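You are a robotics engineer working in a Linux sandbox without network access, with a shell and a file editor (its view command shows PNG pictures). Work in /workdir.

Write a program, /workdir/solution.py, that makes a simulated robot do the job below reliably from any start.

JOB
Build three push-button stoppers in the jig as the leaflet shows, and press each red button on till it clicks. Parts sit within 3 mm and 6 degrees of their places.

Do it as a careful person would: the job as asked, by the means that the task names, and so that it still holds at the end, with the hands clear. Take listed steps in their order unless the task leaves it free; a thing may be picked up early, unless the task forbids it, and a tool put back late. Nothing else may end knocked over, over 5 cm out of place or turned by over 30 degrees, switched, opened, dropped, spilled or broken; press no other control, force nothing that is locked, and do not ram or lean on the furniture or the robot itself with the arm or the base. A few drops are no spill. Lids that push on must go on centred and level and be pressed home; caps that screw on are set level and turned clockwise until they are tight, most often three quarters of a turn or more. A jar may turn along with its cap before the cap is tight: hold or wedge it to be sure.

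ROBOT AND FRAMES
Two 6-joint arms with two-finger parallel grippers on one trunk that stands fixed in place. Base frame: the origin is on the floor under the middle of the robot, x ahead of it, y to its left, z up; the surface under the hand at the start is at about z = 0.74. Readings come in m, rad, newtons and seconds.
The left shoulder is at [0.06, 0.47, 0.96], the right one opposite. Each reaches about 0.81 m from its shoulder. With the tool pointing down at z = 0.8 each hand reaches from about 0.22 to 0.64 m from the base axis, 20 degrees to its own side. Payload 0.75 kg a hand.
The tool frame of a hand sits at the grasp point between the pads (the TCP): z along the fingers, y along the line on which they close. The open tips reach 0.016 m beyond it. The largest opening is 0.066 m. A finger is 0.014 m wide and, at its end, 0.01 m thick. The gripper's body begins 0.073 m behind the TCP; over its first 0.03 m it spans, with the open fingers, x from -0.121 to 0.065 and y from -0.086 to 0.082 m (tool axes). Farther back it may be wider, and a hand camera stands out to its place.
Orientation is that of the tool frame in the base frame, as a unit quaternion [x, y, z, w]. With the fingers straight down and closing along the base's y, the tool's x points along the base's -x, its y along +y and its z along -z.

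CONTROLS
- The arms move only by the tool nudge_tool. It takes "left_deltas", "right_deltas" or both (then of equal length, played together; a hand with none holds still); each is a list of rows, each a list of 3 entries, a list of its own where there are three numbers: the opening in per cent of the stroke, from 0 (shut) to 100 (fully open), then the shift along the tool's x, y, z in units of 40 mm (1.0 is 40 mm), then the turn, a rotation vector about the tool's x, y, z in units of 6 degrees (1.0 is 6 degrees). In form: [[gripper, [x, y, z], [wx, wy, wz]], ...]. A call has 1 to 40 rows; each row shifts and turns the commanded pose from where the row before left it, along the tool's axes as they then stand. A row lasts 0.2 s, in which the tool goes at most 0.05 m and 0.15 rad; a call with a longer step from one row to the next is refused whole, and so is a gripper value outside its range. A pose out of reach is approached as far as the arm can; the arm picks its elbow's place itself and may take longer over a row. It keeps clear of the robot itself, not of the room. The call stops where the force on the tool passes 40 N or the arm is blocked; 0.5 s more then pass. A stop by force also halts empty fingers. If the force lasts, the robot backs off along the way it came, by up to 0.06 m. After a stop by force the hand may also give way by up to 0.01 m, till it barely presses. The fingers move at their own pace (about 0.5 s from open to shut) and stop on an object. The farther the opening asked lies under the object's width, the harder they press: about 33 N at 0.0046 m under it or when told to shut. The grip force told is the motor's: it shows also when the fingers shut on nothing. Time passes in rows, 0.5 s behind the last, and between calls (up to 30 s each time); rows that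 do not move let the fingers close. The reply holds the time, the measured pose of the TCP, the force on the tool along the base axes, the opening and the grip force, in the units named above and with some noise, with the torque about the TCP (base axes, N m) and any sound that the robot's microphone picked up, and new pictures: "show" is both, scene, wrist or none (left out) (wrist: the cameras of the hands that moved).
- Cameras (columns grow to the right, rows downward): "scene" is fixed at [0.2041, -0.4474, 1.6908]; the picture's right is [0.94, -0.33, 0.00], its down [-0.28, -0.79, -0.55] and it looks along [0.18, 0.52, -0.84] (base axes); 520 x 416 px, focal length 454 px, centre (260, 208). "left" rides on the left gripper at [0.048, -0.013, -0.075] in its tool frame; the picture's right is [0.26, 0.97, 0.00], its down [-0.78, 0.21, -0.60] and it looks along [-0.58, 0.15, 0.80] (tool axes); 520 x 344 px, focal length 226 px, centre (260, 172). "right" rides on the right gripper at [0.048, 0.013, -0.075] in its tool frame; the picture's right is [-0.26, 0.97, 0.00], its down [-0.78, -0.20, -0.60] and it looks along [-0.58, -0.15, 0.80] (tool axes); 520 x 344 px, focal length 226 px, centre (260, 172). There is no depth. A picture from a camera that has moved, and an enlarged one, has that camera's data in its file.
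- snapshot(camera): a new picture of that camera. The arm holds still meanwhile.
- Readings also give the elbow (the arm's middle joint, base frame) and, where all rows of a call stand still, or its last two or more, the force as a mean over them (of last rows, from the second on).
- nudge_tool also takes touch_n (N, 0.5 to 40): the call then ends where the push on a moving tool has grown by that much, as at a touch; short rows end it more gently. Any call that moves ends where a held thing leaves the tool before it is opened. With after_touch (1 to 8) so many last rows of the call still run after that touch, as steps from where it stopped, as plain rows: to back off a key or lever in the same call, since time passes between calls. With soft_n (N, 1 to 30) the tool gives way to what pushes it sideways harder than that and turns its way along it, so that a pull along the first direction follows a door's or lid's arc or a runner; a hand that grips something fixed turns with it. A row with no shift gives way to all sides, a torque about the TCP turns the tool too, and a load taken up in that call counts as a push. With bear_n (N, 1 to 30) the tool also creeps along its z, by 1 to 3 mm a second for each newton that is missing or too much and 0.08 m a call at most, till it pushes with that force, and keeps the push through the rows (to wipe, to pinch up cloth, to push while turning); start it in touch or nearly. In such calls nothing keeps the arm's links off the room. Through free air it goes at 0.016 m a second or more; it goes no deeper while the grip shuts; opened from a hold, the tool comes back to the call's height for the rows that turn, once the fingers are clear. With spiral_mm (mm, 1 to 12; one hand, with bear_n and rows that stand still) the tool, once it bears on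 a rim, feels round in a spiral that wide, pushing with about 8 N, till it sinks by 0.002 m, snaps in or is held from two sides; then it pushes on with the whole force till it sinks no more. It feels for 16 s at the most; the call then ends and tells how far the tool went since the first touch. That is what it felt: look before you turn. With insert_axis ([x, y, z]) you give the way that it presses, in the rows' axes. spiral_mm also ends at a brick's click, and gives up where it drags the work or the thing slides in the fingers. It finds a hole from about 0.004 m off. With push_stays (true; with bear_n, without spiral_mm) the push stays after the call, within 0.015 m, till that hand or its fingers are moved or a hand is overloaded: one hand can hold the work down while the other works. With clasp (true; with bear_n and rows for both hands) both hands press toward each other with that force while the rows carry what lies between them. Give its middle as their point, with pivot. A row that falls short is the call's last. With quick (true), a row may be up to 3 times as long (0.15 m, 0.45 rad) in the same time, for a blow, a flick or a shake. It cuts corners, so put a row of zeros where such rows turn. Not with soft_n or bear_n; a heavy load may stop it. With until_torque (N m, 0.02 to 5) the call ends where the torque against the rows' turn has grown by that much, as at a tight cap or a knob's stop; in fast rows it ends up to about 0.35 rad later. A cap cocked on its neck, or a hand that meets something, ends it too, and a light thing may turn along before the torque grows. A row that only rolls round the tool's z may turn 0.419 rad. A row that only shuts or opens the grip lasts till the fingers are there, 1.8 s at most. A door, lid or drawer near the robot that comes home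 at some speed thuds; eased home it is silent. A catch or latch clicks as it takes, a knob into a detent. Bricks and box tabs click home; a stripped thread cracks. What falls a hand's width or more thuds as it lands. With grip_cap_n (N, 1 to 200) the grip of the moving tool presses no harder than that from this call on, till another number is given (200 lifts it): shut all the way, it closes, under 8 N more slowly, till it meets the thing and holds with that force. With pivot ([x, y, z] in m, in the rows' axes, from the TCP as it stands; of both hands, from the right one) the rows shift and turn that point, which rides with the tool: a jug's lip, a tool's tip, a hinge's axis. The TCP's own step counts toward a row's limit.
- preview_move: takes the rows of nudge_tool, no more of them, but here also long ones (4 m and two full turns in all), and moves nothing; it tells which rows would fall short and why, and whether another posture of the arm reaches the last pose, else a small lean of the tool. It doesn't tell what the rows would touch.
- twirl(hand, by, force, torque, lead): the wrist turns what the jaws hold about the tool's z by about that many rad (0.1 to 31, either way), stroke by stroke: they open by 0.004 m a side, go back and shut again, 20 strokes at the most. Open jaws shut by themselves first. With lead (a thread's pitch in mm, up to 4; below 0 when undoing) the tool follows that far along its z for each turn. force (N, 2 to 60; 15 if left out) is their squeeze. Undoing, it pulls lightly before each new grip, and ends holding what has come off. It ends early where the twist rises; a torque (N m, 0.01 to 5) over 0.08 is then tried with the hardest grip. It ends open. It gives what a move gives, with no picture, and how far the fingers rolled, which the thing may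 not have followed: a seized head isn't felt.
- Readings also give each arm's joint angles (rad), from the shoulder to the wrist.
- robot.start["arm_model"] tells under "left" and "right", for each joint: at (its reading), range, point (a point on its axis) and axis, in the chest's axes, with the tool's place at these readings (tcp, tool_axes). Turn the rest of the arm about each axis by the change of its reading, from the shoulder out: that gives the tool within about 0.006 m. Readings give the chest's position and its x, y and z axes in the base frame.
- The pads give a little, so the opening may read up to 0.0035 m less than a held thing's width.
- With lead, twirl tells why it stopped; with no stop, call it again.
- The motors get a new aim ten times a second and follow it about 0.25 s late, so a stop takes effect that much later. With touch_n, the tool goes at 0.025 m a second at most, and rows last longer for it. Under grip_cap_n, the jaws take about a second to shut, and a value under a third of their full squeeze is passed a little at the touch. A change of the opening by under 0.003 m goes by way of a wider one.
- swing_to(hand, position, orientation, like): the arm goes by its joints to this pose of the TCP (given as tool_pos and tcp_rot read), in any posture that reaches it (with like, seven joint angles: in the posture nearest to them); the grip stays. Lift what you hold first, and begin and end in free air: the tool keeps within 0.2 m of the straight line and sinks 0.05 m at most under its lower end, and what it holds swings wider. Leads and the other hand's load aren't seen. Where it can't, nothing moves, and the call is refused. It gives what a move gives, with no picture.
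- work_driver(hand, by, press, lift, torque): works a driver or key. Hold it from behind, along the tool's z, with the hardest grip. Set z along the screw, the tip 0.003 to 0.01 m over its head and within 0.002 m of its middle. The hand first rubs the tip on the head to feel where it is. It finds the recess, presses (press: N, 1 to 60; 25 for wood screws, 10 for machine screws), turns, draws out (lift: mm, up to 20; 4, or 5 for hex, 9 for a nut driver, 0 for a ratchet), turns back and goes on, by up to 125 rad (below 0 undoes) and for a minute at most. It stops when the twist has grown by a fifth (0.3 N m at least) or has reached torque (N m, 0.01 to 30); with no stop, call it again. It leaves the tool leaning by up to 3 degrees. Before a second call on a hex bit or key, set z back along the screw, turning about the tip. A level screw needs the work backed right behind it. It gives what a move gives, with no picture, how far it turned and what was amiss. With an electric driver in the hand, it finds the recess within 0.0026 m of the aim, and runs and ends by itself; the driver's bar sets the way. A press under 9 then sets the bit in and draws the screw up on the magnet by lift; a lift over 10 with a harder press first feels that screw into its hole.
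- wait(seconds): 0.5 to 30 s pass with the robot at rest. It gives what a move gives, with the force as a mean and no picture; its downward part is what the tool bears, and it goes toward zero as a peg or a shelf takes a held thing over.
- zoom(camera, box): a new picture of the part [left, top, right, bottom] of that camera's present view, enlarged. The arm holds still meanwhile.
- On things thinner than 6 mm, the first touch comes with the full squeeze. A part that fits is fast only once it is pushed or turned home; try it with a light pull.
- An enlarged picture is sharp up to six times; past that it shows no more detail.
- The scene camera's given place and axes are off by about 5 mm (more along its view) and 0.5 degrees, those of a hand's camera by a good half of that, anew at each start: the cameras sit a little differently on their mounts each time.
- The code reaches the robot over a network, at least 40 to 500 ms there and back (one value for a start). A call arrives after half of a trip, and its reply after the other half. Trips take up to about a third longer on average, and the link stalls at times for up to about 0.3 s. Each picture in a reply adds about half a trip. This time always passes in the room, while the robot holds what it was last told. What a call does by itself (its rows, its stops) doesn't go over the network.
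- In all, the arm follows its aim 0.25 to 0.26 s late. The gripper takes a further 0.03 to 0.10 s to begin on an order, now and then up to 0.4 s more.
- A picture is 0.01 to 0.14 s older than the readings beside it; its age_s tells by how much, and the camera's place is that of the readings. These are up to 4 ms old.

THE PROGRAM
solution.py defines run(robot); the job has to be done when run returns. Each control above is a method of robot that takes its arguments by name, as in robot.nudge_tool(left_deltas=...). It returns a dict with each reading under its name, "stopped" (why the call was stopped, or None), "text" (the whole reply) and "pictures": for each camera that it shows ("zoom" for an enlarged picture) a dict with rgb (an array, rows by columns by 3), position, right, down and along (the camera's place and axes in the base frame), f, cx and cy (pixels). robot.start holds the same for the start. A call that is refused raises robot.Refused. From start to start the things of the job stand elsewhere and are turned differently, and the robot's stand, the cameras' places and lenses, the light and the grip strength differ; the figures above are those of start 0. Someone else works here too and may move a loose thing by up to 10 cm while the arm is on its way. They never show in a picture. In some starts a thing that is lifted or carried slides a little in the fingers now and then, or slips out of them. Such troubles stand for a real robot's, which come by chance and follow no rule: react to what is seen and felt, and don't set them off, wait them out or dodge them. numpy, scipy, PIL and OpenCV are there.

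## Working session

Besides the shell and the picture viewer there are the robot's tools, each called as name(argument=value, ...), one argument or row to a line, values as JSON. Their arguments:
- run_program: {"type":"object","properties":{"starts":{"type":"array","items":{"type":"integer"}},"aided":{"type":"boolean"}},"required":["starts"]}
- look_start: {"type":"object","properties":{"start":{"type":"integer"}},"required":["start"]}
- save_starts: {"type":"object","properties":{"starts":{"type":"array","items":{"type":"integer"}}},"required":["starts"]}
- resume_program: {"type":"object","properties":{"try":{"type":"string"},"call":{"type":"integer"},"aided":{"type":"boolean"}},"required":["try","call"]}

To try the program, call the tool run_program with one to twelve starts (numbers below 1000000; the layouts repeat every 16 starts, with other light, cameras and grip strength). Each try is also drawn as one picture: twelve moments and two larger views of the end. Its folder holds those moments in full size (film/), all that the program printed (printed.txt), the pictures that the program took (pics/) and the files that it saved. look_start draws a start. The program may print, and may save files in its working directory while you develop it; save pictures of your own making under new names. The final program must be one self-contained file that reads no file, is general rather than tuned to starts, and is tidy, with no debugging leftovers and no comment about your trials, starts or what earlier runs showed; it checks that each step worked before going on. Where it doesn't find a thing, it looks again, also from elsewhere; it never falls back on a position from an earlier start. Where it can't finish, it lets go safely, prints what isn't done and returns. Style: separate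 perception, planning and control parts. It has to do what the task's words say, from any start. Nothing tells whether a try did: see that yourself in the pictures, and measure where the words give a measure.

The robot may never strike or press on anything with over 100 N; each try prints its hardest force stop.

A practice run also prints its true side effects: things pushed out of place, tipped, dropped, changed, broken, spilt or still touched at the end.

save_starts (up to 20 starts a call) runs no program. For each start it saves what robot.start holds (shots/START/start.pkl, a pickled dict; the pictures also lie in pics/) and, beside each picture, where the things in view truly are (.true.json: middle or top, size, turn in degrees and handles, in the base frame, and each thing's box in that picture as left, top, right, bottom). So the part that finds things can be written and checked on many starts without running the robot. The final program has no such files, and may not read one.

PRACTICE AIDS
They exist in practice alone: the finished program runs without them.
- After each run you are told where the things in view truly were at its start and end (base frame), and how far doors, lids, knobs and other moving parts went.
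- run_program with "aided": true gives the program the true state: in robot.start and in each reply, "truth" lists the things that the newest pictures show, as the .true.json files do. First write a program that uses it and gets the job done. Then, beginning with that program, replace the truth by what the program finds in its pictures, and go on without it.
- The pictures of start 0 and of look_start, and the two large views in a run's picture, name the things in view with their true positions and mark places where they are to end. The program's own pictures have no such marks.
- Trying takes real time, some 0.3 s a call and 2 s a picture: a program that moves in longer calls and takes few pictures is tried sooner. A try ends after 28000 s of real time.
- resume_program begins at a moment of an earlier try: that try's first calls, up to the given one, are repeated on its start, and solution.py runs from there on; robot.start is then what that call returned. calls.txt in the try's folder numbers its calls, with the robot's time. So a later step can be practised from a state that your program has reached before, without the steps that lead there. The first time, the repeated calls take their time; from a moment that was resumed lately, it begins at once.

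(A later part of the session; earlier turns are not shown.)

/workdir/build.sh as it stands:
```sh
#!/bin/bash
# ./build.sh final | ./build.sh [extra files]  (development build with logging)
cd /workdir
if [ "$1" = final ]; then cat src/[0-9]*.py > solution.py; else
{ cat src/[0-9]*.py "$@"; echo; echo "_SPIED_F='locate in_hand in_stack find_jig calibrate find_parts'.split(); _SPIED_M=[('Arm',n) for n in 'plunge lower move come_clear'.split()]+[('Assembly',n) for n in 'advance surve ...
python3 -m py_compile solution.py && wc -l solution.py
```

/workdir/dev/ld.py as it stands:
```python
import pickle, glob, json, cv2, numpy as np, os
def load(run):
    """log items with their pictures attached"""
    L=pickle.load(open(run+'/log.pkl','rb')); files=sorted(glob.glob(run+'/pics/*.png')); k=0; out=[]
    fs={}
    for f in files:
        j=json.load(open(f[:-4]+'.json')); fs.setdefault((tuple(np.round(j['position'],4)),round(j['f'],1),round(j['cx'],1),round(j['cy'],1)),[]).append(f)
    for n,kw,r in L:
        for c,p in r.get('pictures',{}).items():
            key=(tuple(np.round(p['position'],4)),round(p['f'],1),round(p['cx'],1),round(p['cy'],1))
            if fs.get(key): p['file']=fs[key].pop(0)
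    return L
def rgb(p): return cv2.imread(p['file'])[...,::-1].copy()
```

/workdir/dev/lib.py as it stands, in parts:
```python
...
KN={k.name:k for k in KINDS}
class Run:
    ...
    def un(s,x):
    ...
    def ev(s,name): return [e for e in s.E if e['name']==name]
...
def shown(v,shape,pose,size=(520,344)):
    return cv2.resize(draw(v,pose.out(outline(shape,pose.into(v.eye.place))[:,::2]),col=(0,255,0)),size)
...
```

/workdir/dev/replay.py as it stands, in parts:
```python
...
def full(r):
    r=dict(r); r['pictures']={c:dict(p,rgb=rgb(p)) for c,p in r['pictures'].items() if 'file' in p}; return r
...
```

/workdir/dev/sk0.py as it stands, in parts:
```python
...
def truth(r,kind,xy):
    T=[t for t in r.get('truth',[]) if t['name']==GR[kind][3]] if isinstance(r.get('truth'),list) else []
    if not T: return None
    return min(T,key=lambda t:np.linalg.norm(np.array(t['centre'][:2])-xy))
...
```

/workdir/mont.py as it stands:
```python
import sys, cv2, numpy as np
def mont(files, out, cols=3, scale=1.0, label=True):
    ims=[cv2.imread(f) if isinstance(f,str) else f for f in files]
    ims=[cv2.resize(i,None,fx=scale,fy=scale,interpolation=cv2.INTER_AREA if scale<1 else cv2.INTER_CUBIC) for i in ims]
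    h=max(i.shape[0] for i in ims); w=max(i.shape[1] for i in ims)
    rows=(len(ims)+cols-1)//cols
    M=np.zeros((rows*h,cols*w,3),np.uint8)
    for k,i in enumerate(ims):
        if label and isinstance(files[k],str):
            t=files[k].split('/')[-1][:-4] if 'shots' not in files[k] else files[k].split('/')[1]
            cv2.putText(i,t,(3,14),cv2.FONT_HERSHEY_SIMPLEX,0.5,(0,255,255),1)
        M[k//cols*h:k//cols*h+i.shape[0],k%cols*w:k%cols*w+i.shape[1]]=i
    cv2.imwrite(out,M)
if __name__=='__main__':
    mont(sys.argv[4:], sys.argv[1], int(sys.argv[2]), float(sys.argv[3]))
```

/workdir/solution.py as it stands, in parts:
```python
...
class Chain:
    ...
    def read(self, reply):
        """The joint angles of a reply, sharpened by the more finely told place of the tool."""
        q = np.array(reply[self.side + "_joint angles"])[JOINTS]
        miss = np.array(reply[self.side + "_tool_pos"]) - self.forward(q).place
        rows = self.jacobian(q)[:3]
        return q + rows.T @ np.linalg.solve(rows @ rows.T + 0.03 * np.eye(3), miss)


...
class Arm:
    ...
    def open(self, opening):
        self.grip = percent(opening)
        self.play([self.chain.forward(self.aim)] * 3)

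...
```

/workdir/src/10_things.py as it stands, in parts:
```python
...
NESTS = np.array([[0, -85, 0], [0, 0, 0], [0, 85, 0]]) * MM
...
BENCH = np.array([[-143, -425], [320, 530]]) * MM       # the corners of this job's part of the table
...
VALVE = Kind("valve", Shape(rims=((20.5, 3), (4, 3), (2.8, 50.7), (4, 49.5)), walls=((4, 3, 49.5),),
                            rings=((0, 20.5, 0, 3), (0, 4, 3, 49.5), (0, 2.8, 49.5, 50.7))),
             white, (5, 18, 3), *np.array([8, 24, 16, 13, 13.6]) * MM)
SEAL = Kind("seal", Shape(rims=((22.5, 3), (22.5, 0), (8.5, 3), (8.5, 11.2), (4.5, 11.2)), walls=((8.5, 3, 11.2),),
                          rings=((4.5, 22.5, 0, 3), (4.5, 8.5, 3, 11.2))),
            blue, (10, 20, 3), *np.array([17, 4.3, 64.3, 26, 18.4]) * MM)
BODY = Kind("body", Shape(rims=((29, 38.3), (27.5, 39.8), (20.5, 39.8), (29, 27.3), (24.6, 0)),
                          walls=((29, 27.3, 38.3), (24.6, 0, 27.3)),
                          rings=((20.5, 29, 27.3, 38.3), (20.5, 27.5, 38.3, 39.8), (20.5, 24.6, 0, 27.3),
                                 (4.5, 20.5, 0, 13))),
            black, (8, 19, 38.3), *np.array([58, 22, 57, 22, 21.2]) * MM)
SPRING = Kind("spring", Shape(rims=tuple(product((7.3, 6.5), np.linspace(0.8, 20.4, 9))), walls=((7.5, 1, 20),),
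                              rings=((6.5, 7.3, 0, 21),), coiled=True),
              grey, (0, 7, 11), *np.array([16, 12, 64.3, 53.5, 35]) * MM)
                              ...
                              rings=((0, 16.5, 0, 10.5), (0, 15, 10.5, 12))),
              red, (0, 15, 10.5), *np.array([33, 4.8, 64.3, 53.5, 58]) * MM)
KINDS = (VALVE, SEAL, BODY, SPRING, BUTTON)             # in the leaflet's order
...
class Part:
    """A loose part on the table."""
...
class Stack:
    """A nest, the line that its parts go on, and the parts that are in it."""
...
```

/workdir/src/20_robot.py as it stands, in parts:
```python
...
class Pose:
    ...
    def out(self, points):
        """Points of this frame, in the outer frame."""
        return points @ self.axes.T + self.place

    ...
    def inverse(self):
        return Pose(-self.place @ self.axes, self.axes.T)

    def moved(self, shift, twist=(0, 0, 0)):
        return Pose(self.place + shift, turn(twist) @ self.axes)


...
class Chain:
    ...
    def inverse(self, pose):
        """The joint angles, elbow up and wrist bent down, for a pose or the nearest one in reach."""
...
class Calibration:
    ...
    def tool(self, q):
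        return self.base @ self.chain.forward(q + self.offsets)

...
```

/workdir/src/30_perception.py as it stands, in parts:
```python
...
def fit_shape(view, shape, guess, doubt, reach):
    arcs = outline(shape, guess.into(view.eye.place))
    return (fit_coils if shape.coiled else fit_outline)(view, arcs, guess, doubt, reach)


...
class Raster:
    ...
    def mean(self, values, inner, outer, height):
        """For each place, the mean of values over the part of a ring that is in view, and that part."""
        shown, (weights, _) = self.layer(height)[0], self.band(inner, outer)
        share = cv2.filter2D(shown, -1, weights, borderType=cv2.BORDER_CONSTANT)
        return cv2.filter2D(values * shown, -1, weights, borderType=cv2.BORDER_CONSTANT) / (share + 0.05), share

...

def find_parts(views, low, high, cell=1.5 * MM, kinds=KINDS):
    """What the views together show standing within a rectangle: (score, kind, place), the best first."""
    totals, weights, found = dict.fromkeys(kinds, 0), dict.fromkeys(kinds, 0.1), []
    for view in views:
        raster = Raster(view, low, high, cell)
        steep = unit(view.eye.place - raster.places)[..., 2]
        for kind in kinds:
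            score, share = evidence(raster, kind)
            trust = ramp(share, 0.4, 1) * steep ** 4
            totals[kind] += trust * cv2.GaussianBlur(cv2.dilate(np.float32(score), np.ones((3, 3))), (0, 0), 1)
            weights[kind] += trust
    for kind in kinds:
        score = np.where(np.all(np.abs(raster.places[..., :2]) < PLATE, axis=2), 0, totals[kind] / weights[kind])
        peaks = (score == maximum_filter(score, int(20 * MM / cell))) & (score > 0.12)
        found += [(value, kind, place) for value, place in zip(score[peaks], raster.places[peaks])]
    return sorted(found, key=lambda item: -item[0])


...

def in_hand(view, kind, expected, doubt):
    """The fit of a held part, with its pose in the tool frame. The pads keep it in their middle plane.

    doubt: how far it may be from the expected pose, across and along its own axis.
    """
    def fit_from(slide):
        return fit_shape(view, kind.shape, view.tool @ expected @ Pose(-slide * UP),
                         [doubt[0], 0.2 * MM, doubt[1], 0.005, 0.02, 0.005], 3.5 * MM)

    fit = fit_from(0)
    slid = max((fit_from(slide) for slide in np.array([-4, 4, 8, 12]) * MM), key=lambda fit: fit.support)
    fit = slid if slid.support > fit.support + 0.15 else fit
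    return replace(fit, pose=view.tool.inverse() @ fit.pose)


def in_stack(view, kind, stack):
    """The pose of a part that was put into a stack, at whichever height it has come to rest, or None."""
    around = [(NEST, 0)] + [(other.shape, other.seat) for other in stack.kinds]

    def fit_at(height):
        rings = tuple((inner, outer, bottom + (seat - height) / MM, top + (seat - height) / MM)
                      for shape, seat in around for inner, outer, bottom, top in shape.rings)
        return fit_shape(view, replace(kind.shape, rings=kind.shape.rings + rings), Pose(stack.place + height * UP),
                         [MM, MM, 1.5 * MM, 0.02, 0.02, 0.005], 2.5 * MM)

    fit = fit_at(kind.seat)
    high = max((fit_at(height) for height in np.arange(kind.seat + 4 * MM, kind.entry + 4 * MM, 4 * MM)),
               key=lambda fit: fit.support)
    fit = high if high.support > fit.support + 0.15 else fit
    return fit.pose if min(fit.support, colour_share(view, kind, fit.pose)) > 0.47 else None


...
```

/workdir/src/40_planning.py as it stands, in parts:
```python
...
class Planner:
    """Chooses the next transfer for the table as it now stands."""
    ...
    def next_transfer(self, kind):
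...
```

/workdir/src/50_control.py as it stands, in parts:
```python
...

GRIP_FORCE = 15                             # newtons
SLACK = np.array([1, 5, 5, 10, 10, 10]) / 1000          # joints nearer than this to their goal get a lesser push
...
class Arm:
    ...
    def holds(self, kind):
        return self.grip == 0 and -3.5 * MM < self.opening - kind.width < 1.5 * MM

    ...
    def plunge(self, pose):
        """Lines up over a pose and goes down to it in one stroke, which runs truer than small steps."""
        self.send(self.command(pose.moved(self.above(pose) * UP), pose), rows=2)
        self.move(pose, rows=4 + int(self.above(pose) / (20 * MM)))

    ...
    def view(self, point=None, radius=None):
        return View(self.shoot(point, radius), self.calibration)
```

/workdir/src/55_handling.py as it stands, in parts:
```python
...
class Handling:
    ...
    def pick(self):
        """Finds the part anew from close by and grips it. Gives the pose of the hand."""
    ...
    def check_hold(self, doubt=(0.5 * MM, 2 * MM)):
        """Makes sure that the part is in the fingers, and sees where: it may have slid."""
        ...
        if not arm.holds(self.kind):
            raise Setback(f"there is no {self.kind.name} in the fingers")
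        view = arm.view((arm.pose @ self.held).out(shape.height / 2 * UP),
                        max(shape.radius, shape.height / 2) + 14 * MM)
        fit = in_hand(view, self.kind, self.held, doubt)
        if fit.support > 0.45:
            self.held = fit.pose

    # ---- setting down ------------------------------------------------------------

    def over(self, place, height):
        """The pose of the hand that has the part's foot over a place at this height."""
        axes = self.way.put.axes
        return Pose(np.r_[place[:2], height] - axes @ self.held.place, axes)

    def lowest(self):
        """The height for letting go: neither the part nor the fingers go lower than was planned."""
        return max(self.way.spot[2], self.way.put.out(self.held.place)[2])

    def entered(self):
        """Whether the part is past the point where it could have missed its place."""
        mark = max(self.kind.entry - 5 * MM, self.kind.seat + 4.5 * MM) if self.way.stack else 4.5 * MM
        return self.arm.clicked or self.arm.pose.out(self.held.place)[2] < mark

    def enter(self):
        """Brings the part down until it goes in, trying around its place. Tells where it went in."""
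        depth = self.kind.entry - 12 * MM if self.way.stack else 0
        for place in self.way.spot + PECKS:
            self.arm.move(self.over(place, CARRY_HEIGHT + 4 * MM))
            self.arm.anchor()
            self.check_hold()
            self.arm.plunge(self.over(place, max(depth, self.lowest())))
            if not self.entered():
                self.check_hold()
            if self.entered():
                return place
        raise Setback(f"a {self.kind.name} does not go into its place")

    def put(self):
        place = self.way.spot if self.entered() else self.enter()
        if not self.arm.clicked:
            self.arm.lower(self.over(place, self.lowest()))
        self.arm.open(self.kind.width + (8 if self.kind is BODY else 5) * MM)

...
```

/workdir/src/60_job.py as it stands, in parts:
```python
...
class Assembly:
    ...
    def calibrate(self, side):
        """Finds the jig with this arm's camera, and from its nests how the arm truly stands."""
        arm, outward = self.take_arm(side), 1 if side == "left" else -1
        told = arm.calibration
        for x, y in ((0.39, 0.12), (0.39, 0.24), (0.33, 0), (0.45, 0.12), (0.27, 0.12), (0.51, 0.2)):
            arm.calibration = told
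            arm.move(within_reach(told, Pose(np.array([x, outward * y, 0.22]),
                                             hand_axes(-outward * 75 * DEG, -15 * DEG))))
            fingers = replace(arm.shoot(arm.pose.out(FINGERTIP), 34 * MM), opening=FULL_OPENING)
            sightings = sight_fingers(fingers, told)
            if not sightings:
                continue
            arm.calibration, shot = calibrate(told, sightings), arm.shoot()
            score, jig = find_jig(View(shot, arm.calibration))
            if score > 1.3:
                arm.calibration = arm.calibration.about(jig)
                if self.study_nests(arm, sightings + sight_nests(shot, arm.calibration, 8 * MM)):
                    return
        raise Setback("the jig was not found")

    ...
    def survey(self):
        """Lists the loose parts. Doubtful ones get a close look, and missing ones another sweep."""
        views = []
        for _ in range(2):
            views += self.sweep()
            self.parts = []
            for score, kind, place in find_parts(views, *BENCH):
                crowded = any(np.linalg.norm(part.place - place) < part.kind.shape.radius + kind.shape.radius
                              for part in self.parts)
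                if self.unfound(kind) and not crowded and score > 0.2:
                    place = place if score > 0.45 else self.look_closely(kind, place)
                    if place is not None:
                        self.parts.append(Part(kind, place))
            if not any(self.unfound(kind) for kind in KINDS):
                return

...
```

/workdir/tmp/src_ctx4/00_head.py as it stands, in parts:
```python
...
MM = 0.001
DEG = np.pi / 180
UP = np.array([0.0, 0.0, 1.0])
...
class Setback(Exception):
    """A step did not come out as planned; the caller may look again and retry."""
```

```bash
cd /workdir && grep -l "grip_cap" runs/0*/solution.py | cut -c6-8 | sort -u | tr '\n' ' '; echo; grep -h -o "grip_cap_n=[A-Za-z_0-9]*" runs/0{0,1}*/solution.py | sort | uniq -c; python3 - <<'E'
exec(open('dev/lib.py').read())
for run in sorted(glob.glob('runs/027_*')):
    if not os.path.exists(run+'/events.pkl'): continue
    R=Run(run); o={}
    for e in R.ev('grasp'):
        w=R.un(e['args'][0])[1]
        for n,kw,r in R.L[e['call']:e['end']]:
            if 'grip_cap_n' in kw: o.setdefault(w.part.kind.name[:2],[]).append((round(r[w.side+'_grip_width']*1e3,1),round(r[w.side+'_gripper_force'])))
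    print(run[-7:],{k:v[:2] for k,v in o.items()})
E
```

```text
010 011 012 013 014 015 016 017 018 019 020 022 023 024 025 026 027 
      1 grip_cap_n=200
     10 grip_cap_n=cap
start11 {}
start12 {'va': [(6.9, 17), (7.2, 19)], 'se': [(15.0, 14), (15.1, 14)], 'bo': [(57.0, 13), (57.3, 13)], 'sp': [(14.4, 13), (14.6, 15)], 'bu': [(31.9, 14), (31.7, 13)]}
start13 {'va': [(6.9, 22), (6.7, 23)], 'se': [(15.4, 15), (16.0, 16)], 'bo': [(57.2, 15), (55.9, 16)], 'sp': [(14.2, 14), (14.5, 15)], 'bu': [(32.2, 15), (32.3, 16)]}
start14 {'va': [(7.0, 13), (6.9, 18)], 'se': [(16.0, 15), (16.2, 15)], 'bo': [(56.0, 15), (56.2, 15)], 'sp': [(14.6, 16), (14.6, 13)], 'bu': [(32.2, 16), (31.6, 16)]}
start15 {'va': [(7.1, 13), (7.1, 25)], 'se': [(16.2, 14), (15.4, 14)], 'bo': [(55.7, 14), (55.4, 15)], 'sp': [(14.4, 15), (14.8, 15)], 'bu': [(32.2, 15), (31.8, 14)]}
start17 {'va': [(6.7, 25), (6.6, 18)], 'se': [(16.3, 16), (15.5, 16)], 'bo': [(56.3, 13), (56.4, 13)], 'sp': [(14.7, 13), (15.2, 13)], 'bu': [(32.2, 12), (31.8, 13)]}
start18 {'va': [(6.8, 26), (7.0, 19)], 'se': [(16.0, 13), (15.3, 13)], 'bo': [(57.1, 12), (57.1, 13)], 'sp': [(14.4, 13), (14.4, 13)], 'bu': [(32.3, 12), (32.2, 13)]}
_start8 {'va': [(7.1, 15), (6.9, 23)], 'se': [(15.3, 14), (15.8, 13)], 'bo': [(55.6, 13), (55.9, 13)], 'sp': [(14.3, 14), (14.3, 15)]}
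_start9 {'va': [(6.8, 25), (7.2, 15)], 'se': [(16.1, 15), (15.9, 14)], 'bo': [(0.0, 6), (57.2, 14)], 'sp': [(14.8, 16), (14.5, 15)], 'bu': [(31.8, 14), (31.9, 15)]}
```

```bash
cd /workdir && python3 - <<'E'
def sub(f,a,b,n=1):
    s=open(f).read(); assert s.count(a)>=1,(f,a); open(f,'w').write(s.replace(a,b) if n==0 else s.replace(a,b,n))
def cut(f,a,b,new):
    s=open(f).read(); i=s.index(a); j=s.index(b,i) if b else len(s); open(f,'w').write(s[:i]+new+s[j:])
cut('src/30_perception.py','def in_hand','def in_stack','''def in_hand(view, kind, expected, doubt):
    """The fit of a held part, with its pose in the tool frame. The pads keep it in their middle plane.

    doubt: how far it may be from the expected pose, across and along its own axis.
    If it is not there, it may have slid down or swung about the line on which the fingers close.
    """
    pinch = Pose(min(kind.grip + 8 * MM, (kind.grip + kind.shape.height) / 2) * UP)

    def fit_from(slide, swing):
        guess = view.tool @ expected @ pinch.moved(-slide * UP, [0, swing, 0]) @ pinch.inverse()
        return fit_shape(view, kind.shape, guess,
                         [doubt[0], 0.2 * MM, doubt[1], 0.005, 0.06 if swing else 0.02, 0.005], 3.5 * MM)

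    fit = fit_from(0, 0)
    others = [fit_from(slide * MM, 0) for slide in (-4, 4, 8, 12)]
    if max(other.support for other in [fit] + others) < 0.7:
        others += [fit_from(0, swing * DEG) for swing in (-30, -20, -10, 10, 20, 30)]
    other = max(others, key=lambda other: other.support)
    fit = other if other.support > fit.support + 0.15 else fit
    return replace(fit, pose=view.tool.inverse() @ fit.pose)


''')
f='src/55_handling.py'
sub(f,'''        """The height for letting go: neither the part nor the fingers go lower than was planned."""
        return max(self.way.spot[2], self.way.put.out(self.held.place)[2])''','''        """The height for letting go: as planned, unless the fingers would then be much lower than planned."""
        return max(self.way.spot[2], self.way.put.out(self.held.place)[2] - 3 * MM)''')
sub(f,"max(self.kind.entry - 5 * MM, self.kind.seat + 4.5 * MM) if self.way.stack else 4.5 * MM","max(self.kind.entry - 4.5 * MM, self.kind.seat + 4.5 * MM) if self.way.stack else 12 * MM")
sub(f,"self.kind.entry - 12 * MM if","self.kind.entry - 9 * MM if")
sub(f,'''            self.check_hold()
            self.arm.plunge(self.over(place, max(depth, self.lowest())))
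            if not self.entered():
                self.check_hold()
            if self.entered():
                return place
''','''            self.check_hold()
            self.check_upright()
            self.arm.plunge(self.over(place, max(depth, self.lowest())))
            self.check_hold()
            if self.entered():
                self.check_upright()
                return place
''')
sub(f,'''    # ---- setting down''','''    def check_upright(self):
        if self.way.stack and (self.way.put @ self.held).axes[2, 2] < np.cos(8 * DEG):
            raise Setback(f"a {self.kind.name} has turned in the fingers")

    # ---- setting down''')
sub('src/50_control.py',"GRIP_FORCE = 15","GRIP_FORCE = 28")
sub('src/50_control.py',"-3.5 * MM < self.opening","-5 * MM < self.opening")
sub('src/60_job.py',"if score > 1.3:","if score > 1:")
sub('src/10_things.py',"[33, 4.8, 64.3, 53.5, 58]","[33, 4.8, 62, 53, 58]")
E
cat > tmp/h2.py <<'E'
# in_hand re-evaluated with the current sources; prints the odd ones
exec(open('dev/lib.py').read())
ims=[]; D={}
for run in sys.argv[1:]:
    if not os.path.exists(run+'/events.pkl'): continue
    R=Run(run)
    for e in R.ev('in_hand'):
        v,k,ex,d=R.un(e['args']); f=in_hand(v,k,ex,d); P=v.tool@f.pose; T=R.truth(v.shot.picture['call'],k); t=min(T,key=lambda t:np.linalg.norm(t[0]-P.place)) if T else (np.full(3,np.nan),0)
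        tilt=np.degrees(np.arccos(P.axes[2,2])); err=(P.place-t[0])*1e3; D.setdefault(k.name,[]).append([f.support,tilt])
        if f.support<.62 or tilt>4 or t[1]>4 or np.abs(err).max()>3.5:
            print(run[-7:],e['call'],k.name,f's{f.support:.2f} tilt {tilt:.0f} true {t[1]:.0f} z{P.place[2]*1e3:.0f}',err); ims.append(shown(v,k.shape,P,(390,258)))
for k,v in D.items(): v=np.array(v); print(k,len(v),np.percentile(v[:,0],[0,5,50]),np.percentile(v[:,1],[50,95,100]))
ims=ims[:9]
if ims: ims+=[ims[0]*0]*(-len(ims)%3); cv2.imwrite('tmp/a.png',np.vstack([np.hstack(ims[i:i+3]) for i in range(0,len(ims),3)]))
E
python3 tmp/h2.py runs/027_*
```

```text
start14 147 seal s0.95 tilt 21 true 21 z63 [-1.34  2.4  11.64]
start14 150 seal s0.95 tilt 17 true 17 z86 [-2.47  1.77  7.9 ]
start14 153 seal s0.97 tilt 14 true 14 z69 [-0.67  0.26  7.76]
start14 156 seal s0.95 tilt 12 true 13 z86 [-1.98  1.21  6.15]
start14 283 spring s1.23 tilt 0 true 1 z87 [-1.66 -2.55  4.7 ]
start15 316 spring s1.16 tilt 1 true 0 z87 [-1.2  -1.62  3.8 ]
start18 311 spring s1.10 tilt 0 true 1 z87 [-0.23 -1.09  4.85]
_start9 179 seal s0.89 tilt 13 true 13 z89 [-1.16  1.32  6.31]
valve 55 [0.69 0.74 0.85] [0.52 1.76 2.16]
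seal 60 [0.7  0.86 0.94] [ 0.51 13.31 20.9 ]
body 48 [0.79 0.8  0.88] [0.61 1.52 1.93]
spring 50 [0.8  0.86 1.14] [0.14 0.66 0.82]
button 72 [0.84 0.88 0.94] [0.45 2.5  2.82]
```

View /workdir/tmp/a.png

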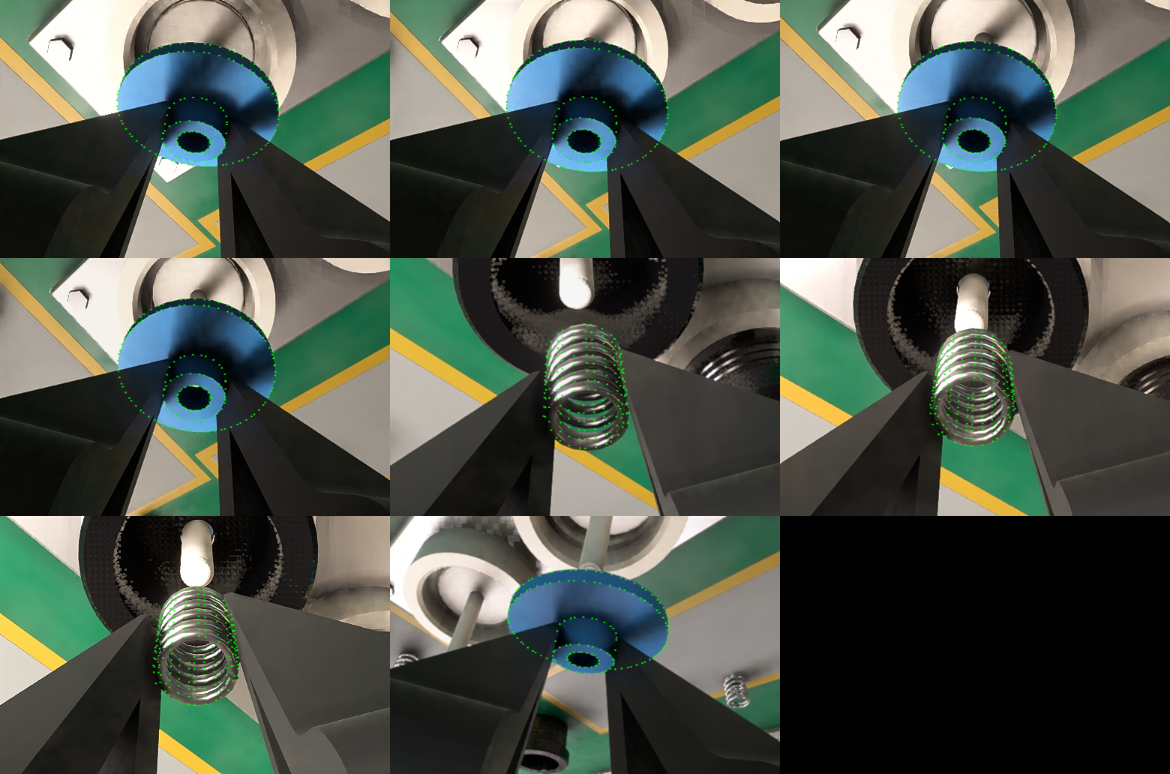

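```bash
cd /workdir && cat > tmp/h3.py <<'E'
exec(open('dev/lib.py').read())
kind=KN[sys.argv[1]]; rows=[]
for run in sys.argv[2:]:
    if not os.path.exists(run+'/events.pkl'): continue
    R=Run(run)
    for o in R.ev('carry_out'):
        H=[e for e in R.ev('in_hand') if o['call']<=e['call']<o['end'] and e['args'][1][1]==kind.name][:2]
        if len(H)<2: continue
        v1,k,ex,d=R.un(H[0]['args']); v2=R.un(H[1]['args'][0]); f1=in_hand(v1,k,ex,(MM,.7*MM)); f2=in_hand(v2,k,f1.pose,(.5*MM,2*MM)); f3=in_hand(v2,k,ex,(MM,.7*MM))
        T=R.truth(v2.shot.picture['call'],k); p=v2.tool.out(ex.place)
        if not T: continue
        t=min(T,key=lambda t:np.linalg.norm(t[0]-p))[0]; y=v2.tool.axes[:,1]; A=np.array([np.cross(y,UP),UP])
        rows.append(np.concatenate([A@(v2.tool.out(h.place)-t)*1e3 for h in(ex,f1.pose,f2.pose,f3.pose)]))
        if kind is SPRING: print(run[-7:],o['call'],round(np.degrees(np.arcsin(-v2.tool.axes[2,0]))),rows[-1].round(1))
rows=np.array(rows); print('prior, fit1, fit2, hover-only: mean',rows.mean(0),'sd',rows.std(0))
E
python3 tmp/h3.py spring runs/027_*; for k in valve seal body button; do python3 tmp/h3.py $k runs/027_*; done
```

```text
start12 275 0 [ 0.6  0.1  0.9  0.4  0.7 -0.4  0.4  0.2]
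start12 294 0 [-0.1 -0.6  0.8 -0.   0.8 -0.5  0.5 -0.4]
start12 313 15 [ 3.1 -1.1  0.5 -2.4  0.4 -0.1  0.5 -2.2]
start13 277 0 [ 0.8 -0.   0.3 -0.3  0.3  0.5  0.6  0.2]
start13 296 0 [ 1.5  0.7 -0.3 -0.1 -0.1  2.7  1.   0.8]
start13 315 5 [-0.1  0.1  0.1  0.2 -0.   0.3  0.1  0.2]
start14 271 10 [-2.5  1.5 -3.   4.7 -3.   4.7 -1.1  2.1]
start14 291 20 [0.3 1.  0.1 1.1 0.1 1.8 0.5 1.1]
start14 310 24 [2.  0.6 1.  0.2 1.  0.2 1.5 0.6]
start15 285 0 [ 0.4 -0.   0.3  0.4  0.1  0.1  0.1  0.3]
start15 304 0 [-0.3 -0.  -1.9  3.1 -2.   3.8 -0.4  0.4]
start15 324 28 [0.7 0.4 0.3 0.2 0.3 0.2 0.5 0.2]
start17 276 0 [0.6 0.8 1.  1.2 0.8 1.4 0.7 1.1]
start17 295 -5 [-1.9  0.1 -0.6  0.6 -0.8  0.3 -1.2  0.5]
start17 314 5 [-3.4 -0.3 -1.9  0.5 -2.   1.6 -1.7  0.6]
start18 299 0 [-0.2  1.3 -1.2  4.5 -1.   4.9  0.7  1.5]
start18 318 15 [0.4 1.5 0.5 1.4 0.6 1.3 0.5 1.4]
start18 338 28 [ 2.7 -0.1  2.7  0.4  2.7  0.4  2.9  0.4]
_start8 255 0 [ 1.9 -0.   0.7  0.   0.4 -0.1 -1.1  3.3]
_start8 275 0 [ 1.3 -0.   1.3  0.3  1.1  1.3  1.3  0.7]
_start9 333 0 [ 0.8 -1.3  1.6 -0.6  1.5 -1.1  1.3 -1.1]
_start9 352 0 [ 2.2 -0.5  1.2 -0.6  1.  -0.9  1.2 -0.6]
_start9 371 28 [ 2.6 -0.4  0.2 -2.1  0.3  0.5  1.6 -0.8]
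prior, fit1, fit2, hover-only: mean [0.59 0.16 0.2  0.57 0.13 1.   0.45 0.45] sd [1.57 0.72 1.23 1.63 1.21 1.61 1.02 1.08]
prior, fit1, fit2, hover-only: mean [0.32 0.75 0.22 1.03 0.57 0.77 0.54 1.01] sd [0.72 0.6  0.62 0.53 0.84 0.64 0.87 1.1 ]
prior, fit1, fit2, hover-only: mean [-0.07  1.12 -0.23  1.09 -0.12  0.96 -0.13  0.97] sd [0.84 0.44 0.58 0.41 0.61 0.35 0.6  0.35]
prior, fit1, fit2, hover-only: mean [0.25 0.4  0.35 0.56 0.58 0.5  0.57 0.5 ] sd [0.69 0.39 0.55 0.46 0.57 0.47 0.58 0.46]
prior, fit1, fit2, hover-only: mean [-0.04  0.34 -0.14  0.5  -0.36  0.73 -0.37  0.72] sd [0.81 0.72 0.41 0.37 0.44 0.41 0.43 0.39]
```

```bash
cd /workdir && python3 - <<'E'
def sub(f,a,b,n=1):
    s=open(f).read(); assert s.count(a)>=1,(f,a); open(f,'w').write(s.replace(a,b) if n==0 else s.replace(a,b,n))
sub('src/30_perception.py','''    others = [fit_from(slide * MM, 0) for slide in (-4, 4, 8, 12)]
    if max(other.support for other in [fit] + others) < 0.7:
        others += [fit_from(0, swing * DEG) for swing in (-30, -20, -10, 10, 20, 30)]
    other = max(others, key=lambda other: other.support)
    fit = other if other.support > fit.support + 0.15 else fit
''','''    if fit.support < 0.78:
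        other = max([fit_from(slide * MM, 0) for slide in (4, 8, 12, 16)]
                    + [fit_from(0, swing * DEG) for swing in (-30, -20, -10, 10, 20, 30)],
                    key=lambda other: other.support)
        fit = other if other.support > fit.support + 0.15 else fit
''')
E
python3 tmp/h3.py spring runs/027_* | tail -1; sed -i 's/v,k,ex,d=R.un(e\[.args.\]);/v,k,ex,d=(R.un(e["args"])+[(.5*MM,2*MM)])[:4];/' tmp/h2.py; python3 tmp/h2.py runs/025_* | tail -16; python3 - <<'E'
exec(open('dev/lib.py').read())
R=Run('runs/027_start8'); e=R.ev('find_parts'); e=[x for x in e if len(x['args'][0])>5][-1]; t=time.time(); views=R.un(e['args'][0]); F=find_parts(views,*BENCH); print(time.time()-t,[(round(float(s),2),k.name) for s,k,p in F[:8]])
import resource; print(resource.getrusage(0).ru_maxrss/1e3)
cal={x['args'][0][1]:replace(R.cal[x['args'][0][1]],values=x['args'][0][4]) for x in R.ev('move')}
stacks=[Stack(n,n,[VALVE,SEAL,BODY]) for n in NESTS]; parts=[Part(k,p) for s,k,p in F[:4]]
for s in stacks:
    w=Planner(cal,parts,[s]).next_transfer(SPRING); print(w.cost,w.side,np.degrees(np.arcsin(-w.pick.axes[2,0])),w.stack is not None)
E
```

```text
prior, fit1, fit2, hover-only: mean [0.59 0.16 0.45 0.19 0.37 0.59 0.52 0.31] sd [1.57 0.72 0.9  0.95 0.9  1.06 0.96 0.89]
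_start4 409 spring s1.05 tilt 0 true 0 z5 [-1.23  1.33  3.72]
_start4 414 spring s0.96 tilt 8 true 1 z88 [-1.07  0.99  3.9 ]
_start4 597 spring s0.54 tilt 2 true 0 z76 [ 2.66 -2.01 -6.05]
_start5 602 spring s0.77 tilt 0 true 1 z2 [-4.7  -2.54  2.02]
_start6 559 spring s1.07 tilt 0 true 0 z-6 [ 0.63  0.64 -5.84]
_start6 564 spring s0.90 tilt 9 true 0 z88 [ 0.46 -0.92 -0.43]
_start7 164 valve s0.93 tilt 1 true 0 z2 [ 0.52 -3.9   1.55]
_start7 504 spring s0.93 tilt 0 true 1 z4 [-3.05 -3.43  4.04]
_start7 509 spring s0.46 tilt 1 true 1 z90 [-1.94  0.28 -5.5 ]
_start7 540 spring s1.03 tilt 8 true 2 z96 [-0.44 -0.11  0.11]
_start7 637 button s0.94 tilt 0 true 0 z1 [-0.68 -3.55  1.33]
valve 48 [0.63 0.67 0.85] [0.57 1.27 1.83]
seal 80 [0.74 0.84 0.93] [0.59 1.64 9.88]
body 42 [0.74 0.75 0.86] [0.53 1.35 2.49]
spring 49 [0.46 0.79 1.05] [0.44 6.83 9.4 ]
button 44 [0.84 0.88 0.96] [0.35 0.96 3.61]
9.616581678390503 [(0.78, 'button'), (0.76, 'button'), (0.69, 'button'), (0.36, 'spring'), (0.33, 'spring'), (0.3, 'spring'), (0.27, 'valve'), (0.27, 'valve')]
289.976
5.912518240631487 right 32.0 True
5.126679075493169 right 32.0 True
5.116906961387903 right 32.0 True
```

```bash
cd /workdir && sed -i 's/not crowded and score > 0.2:/not crowded and score > 0.15:/' src/60_job.py && ./build.sh
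```

```text
1452 solution.py
```

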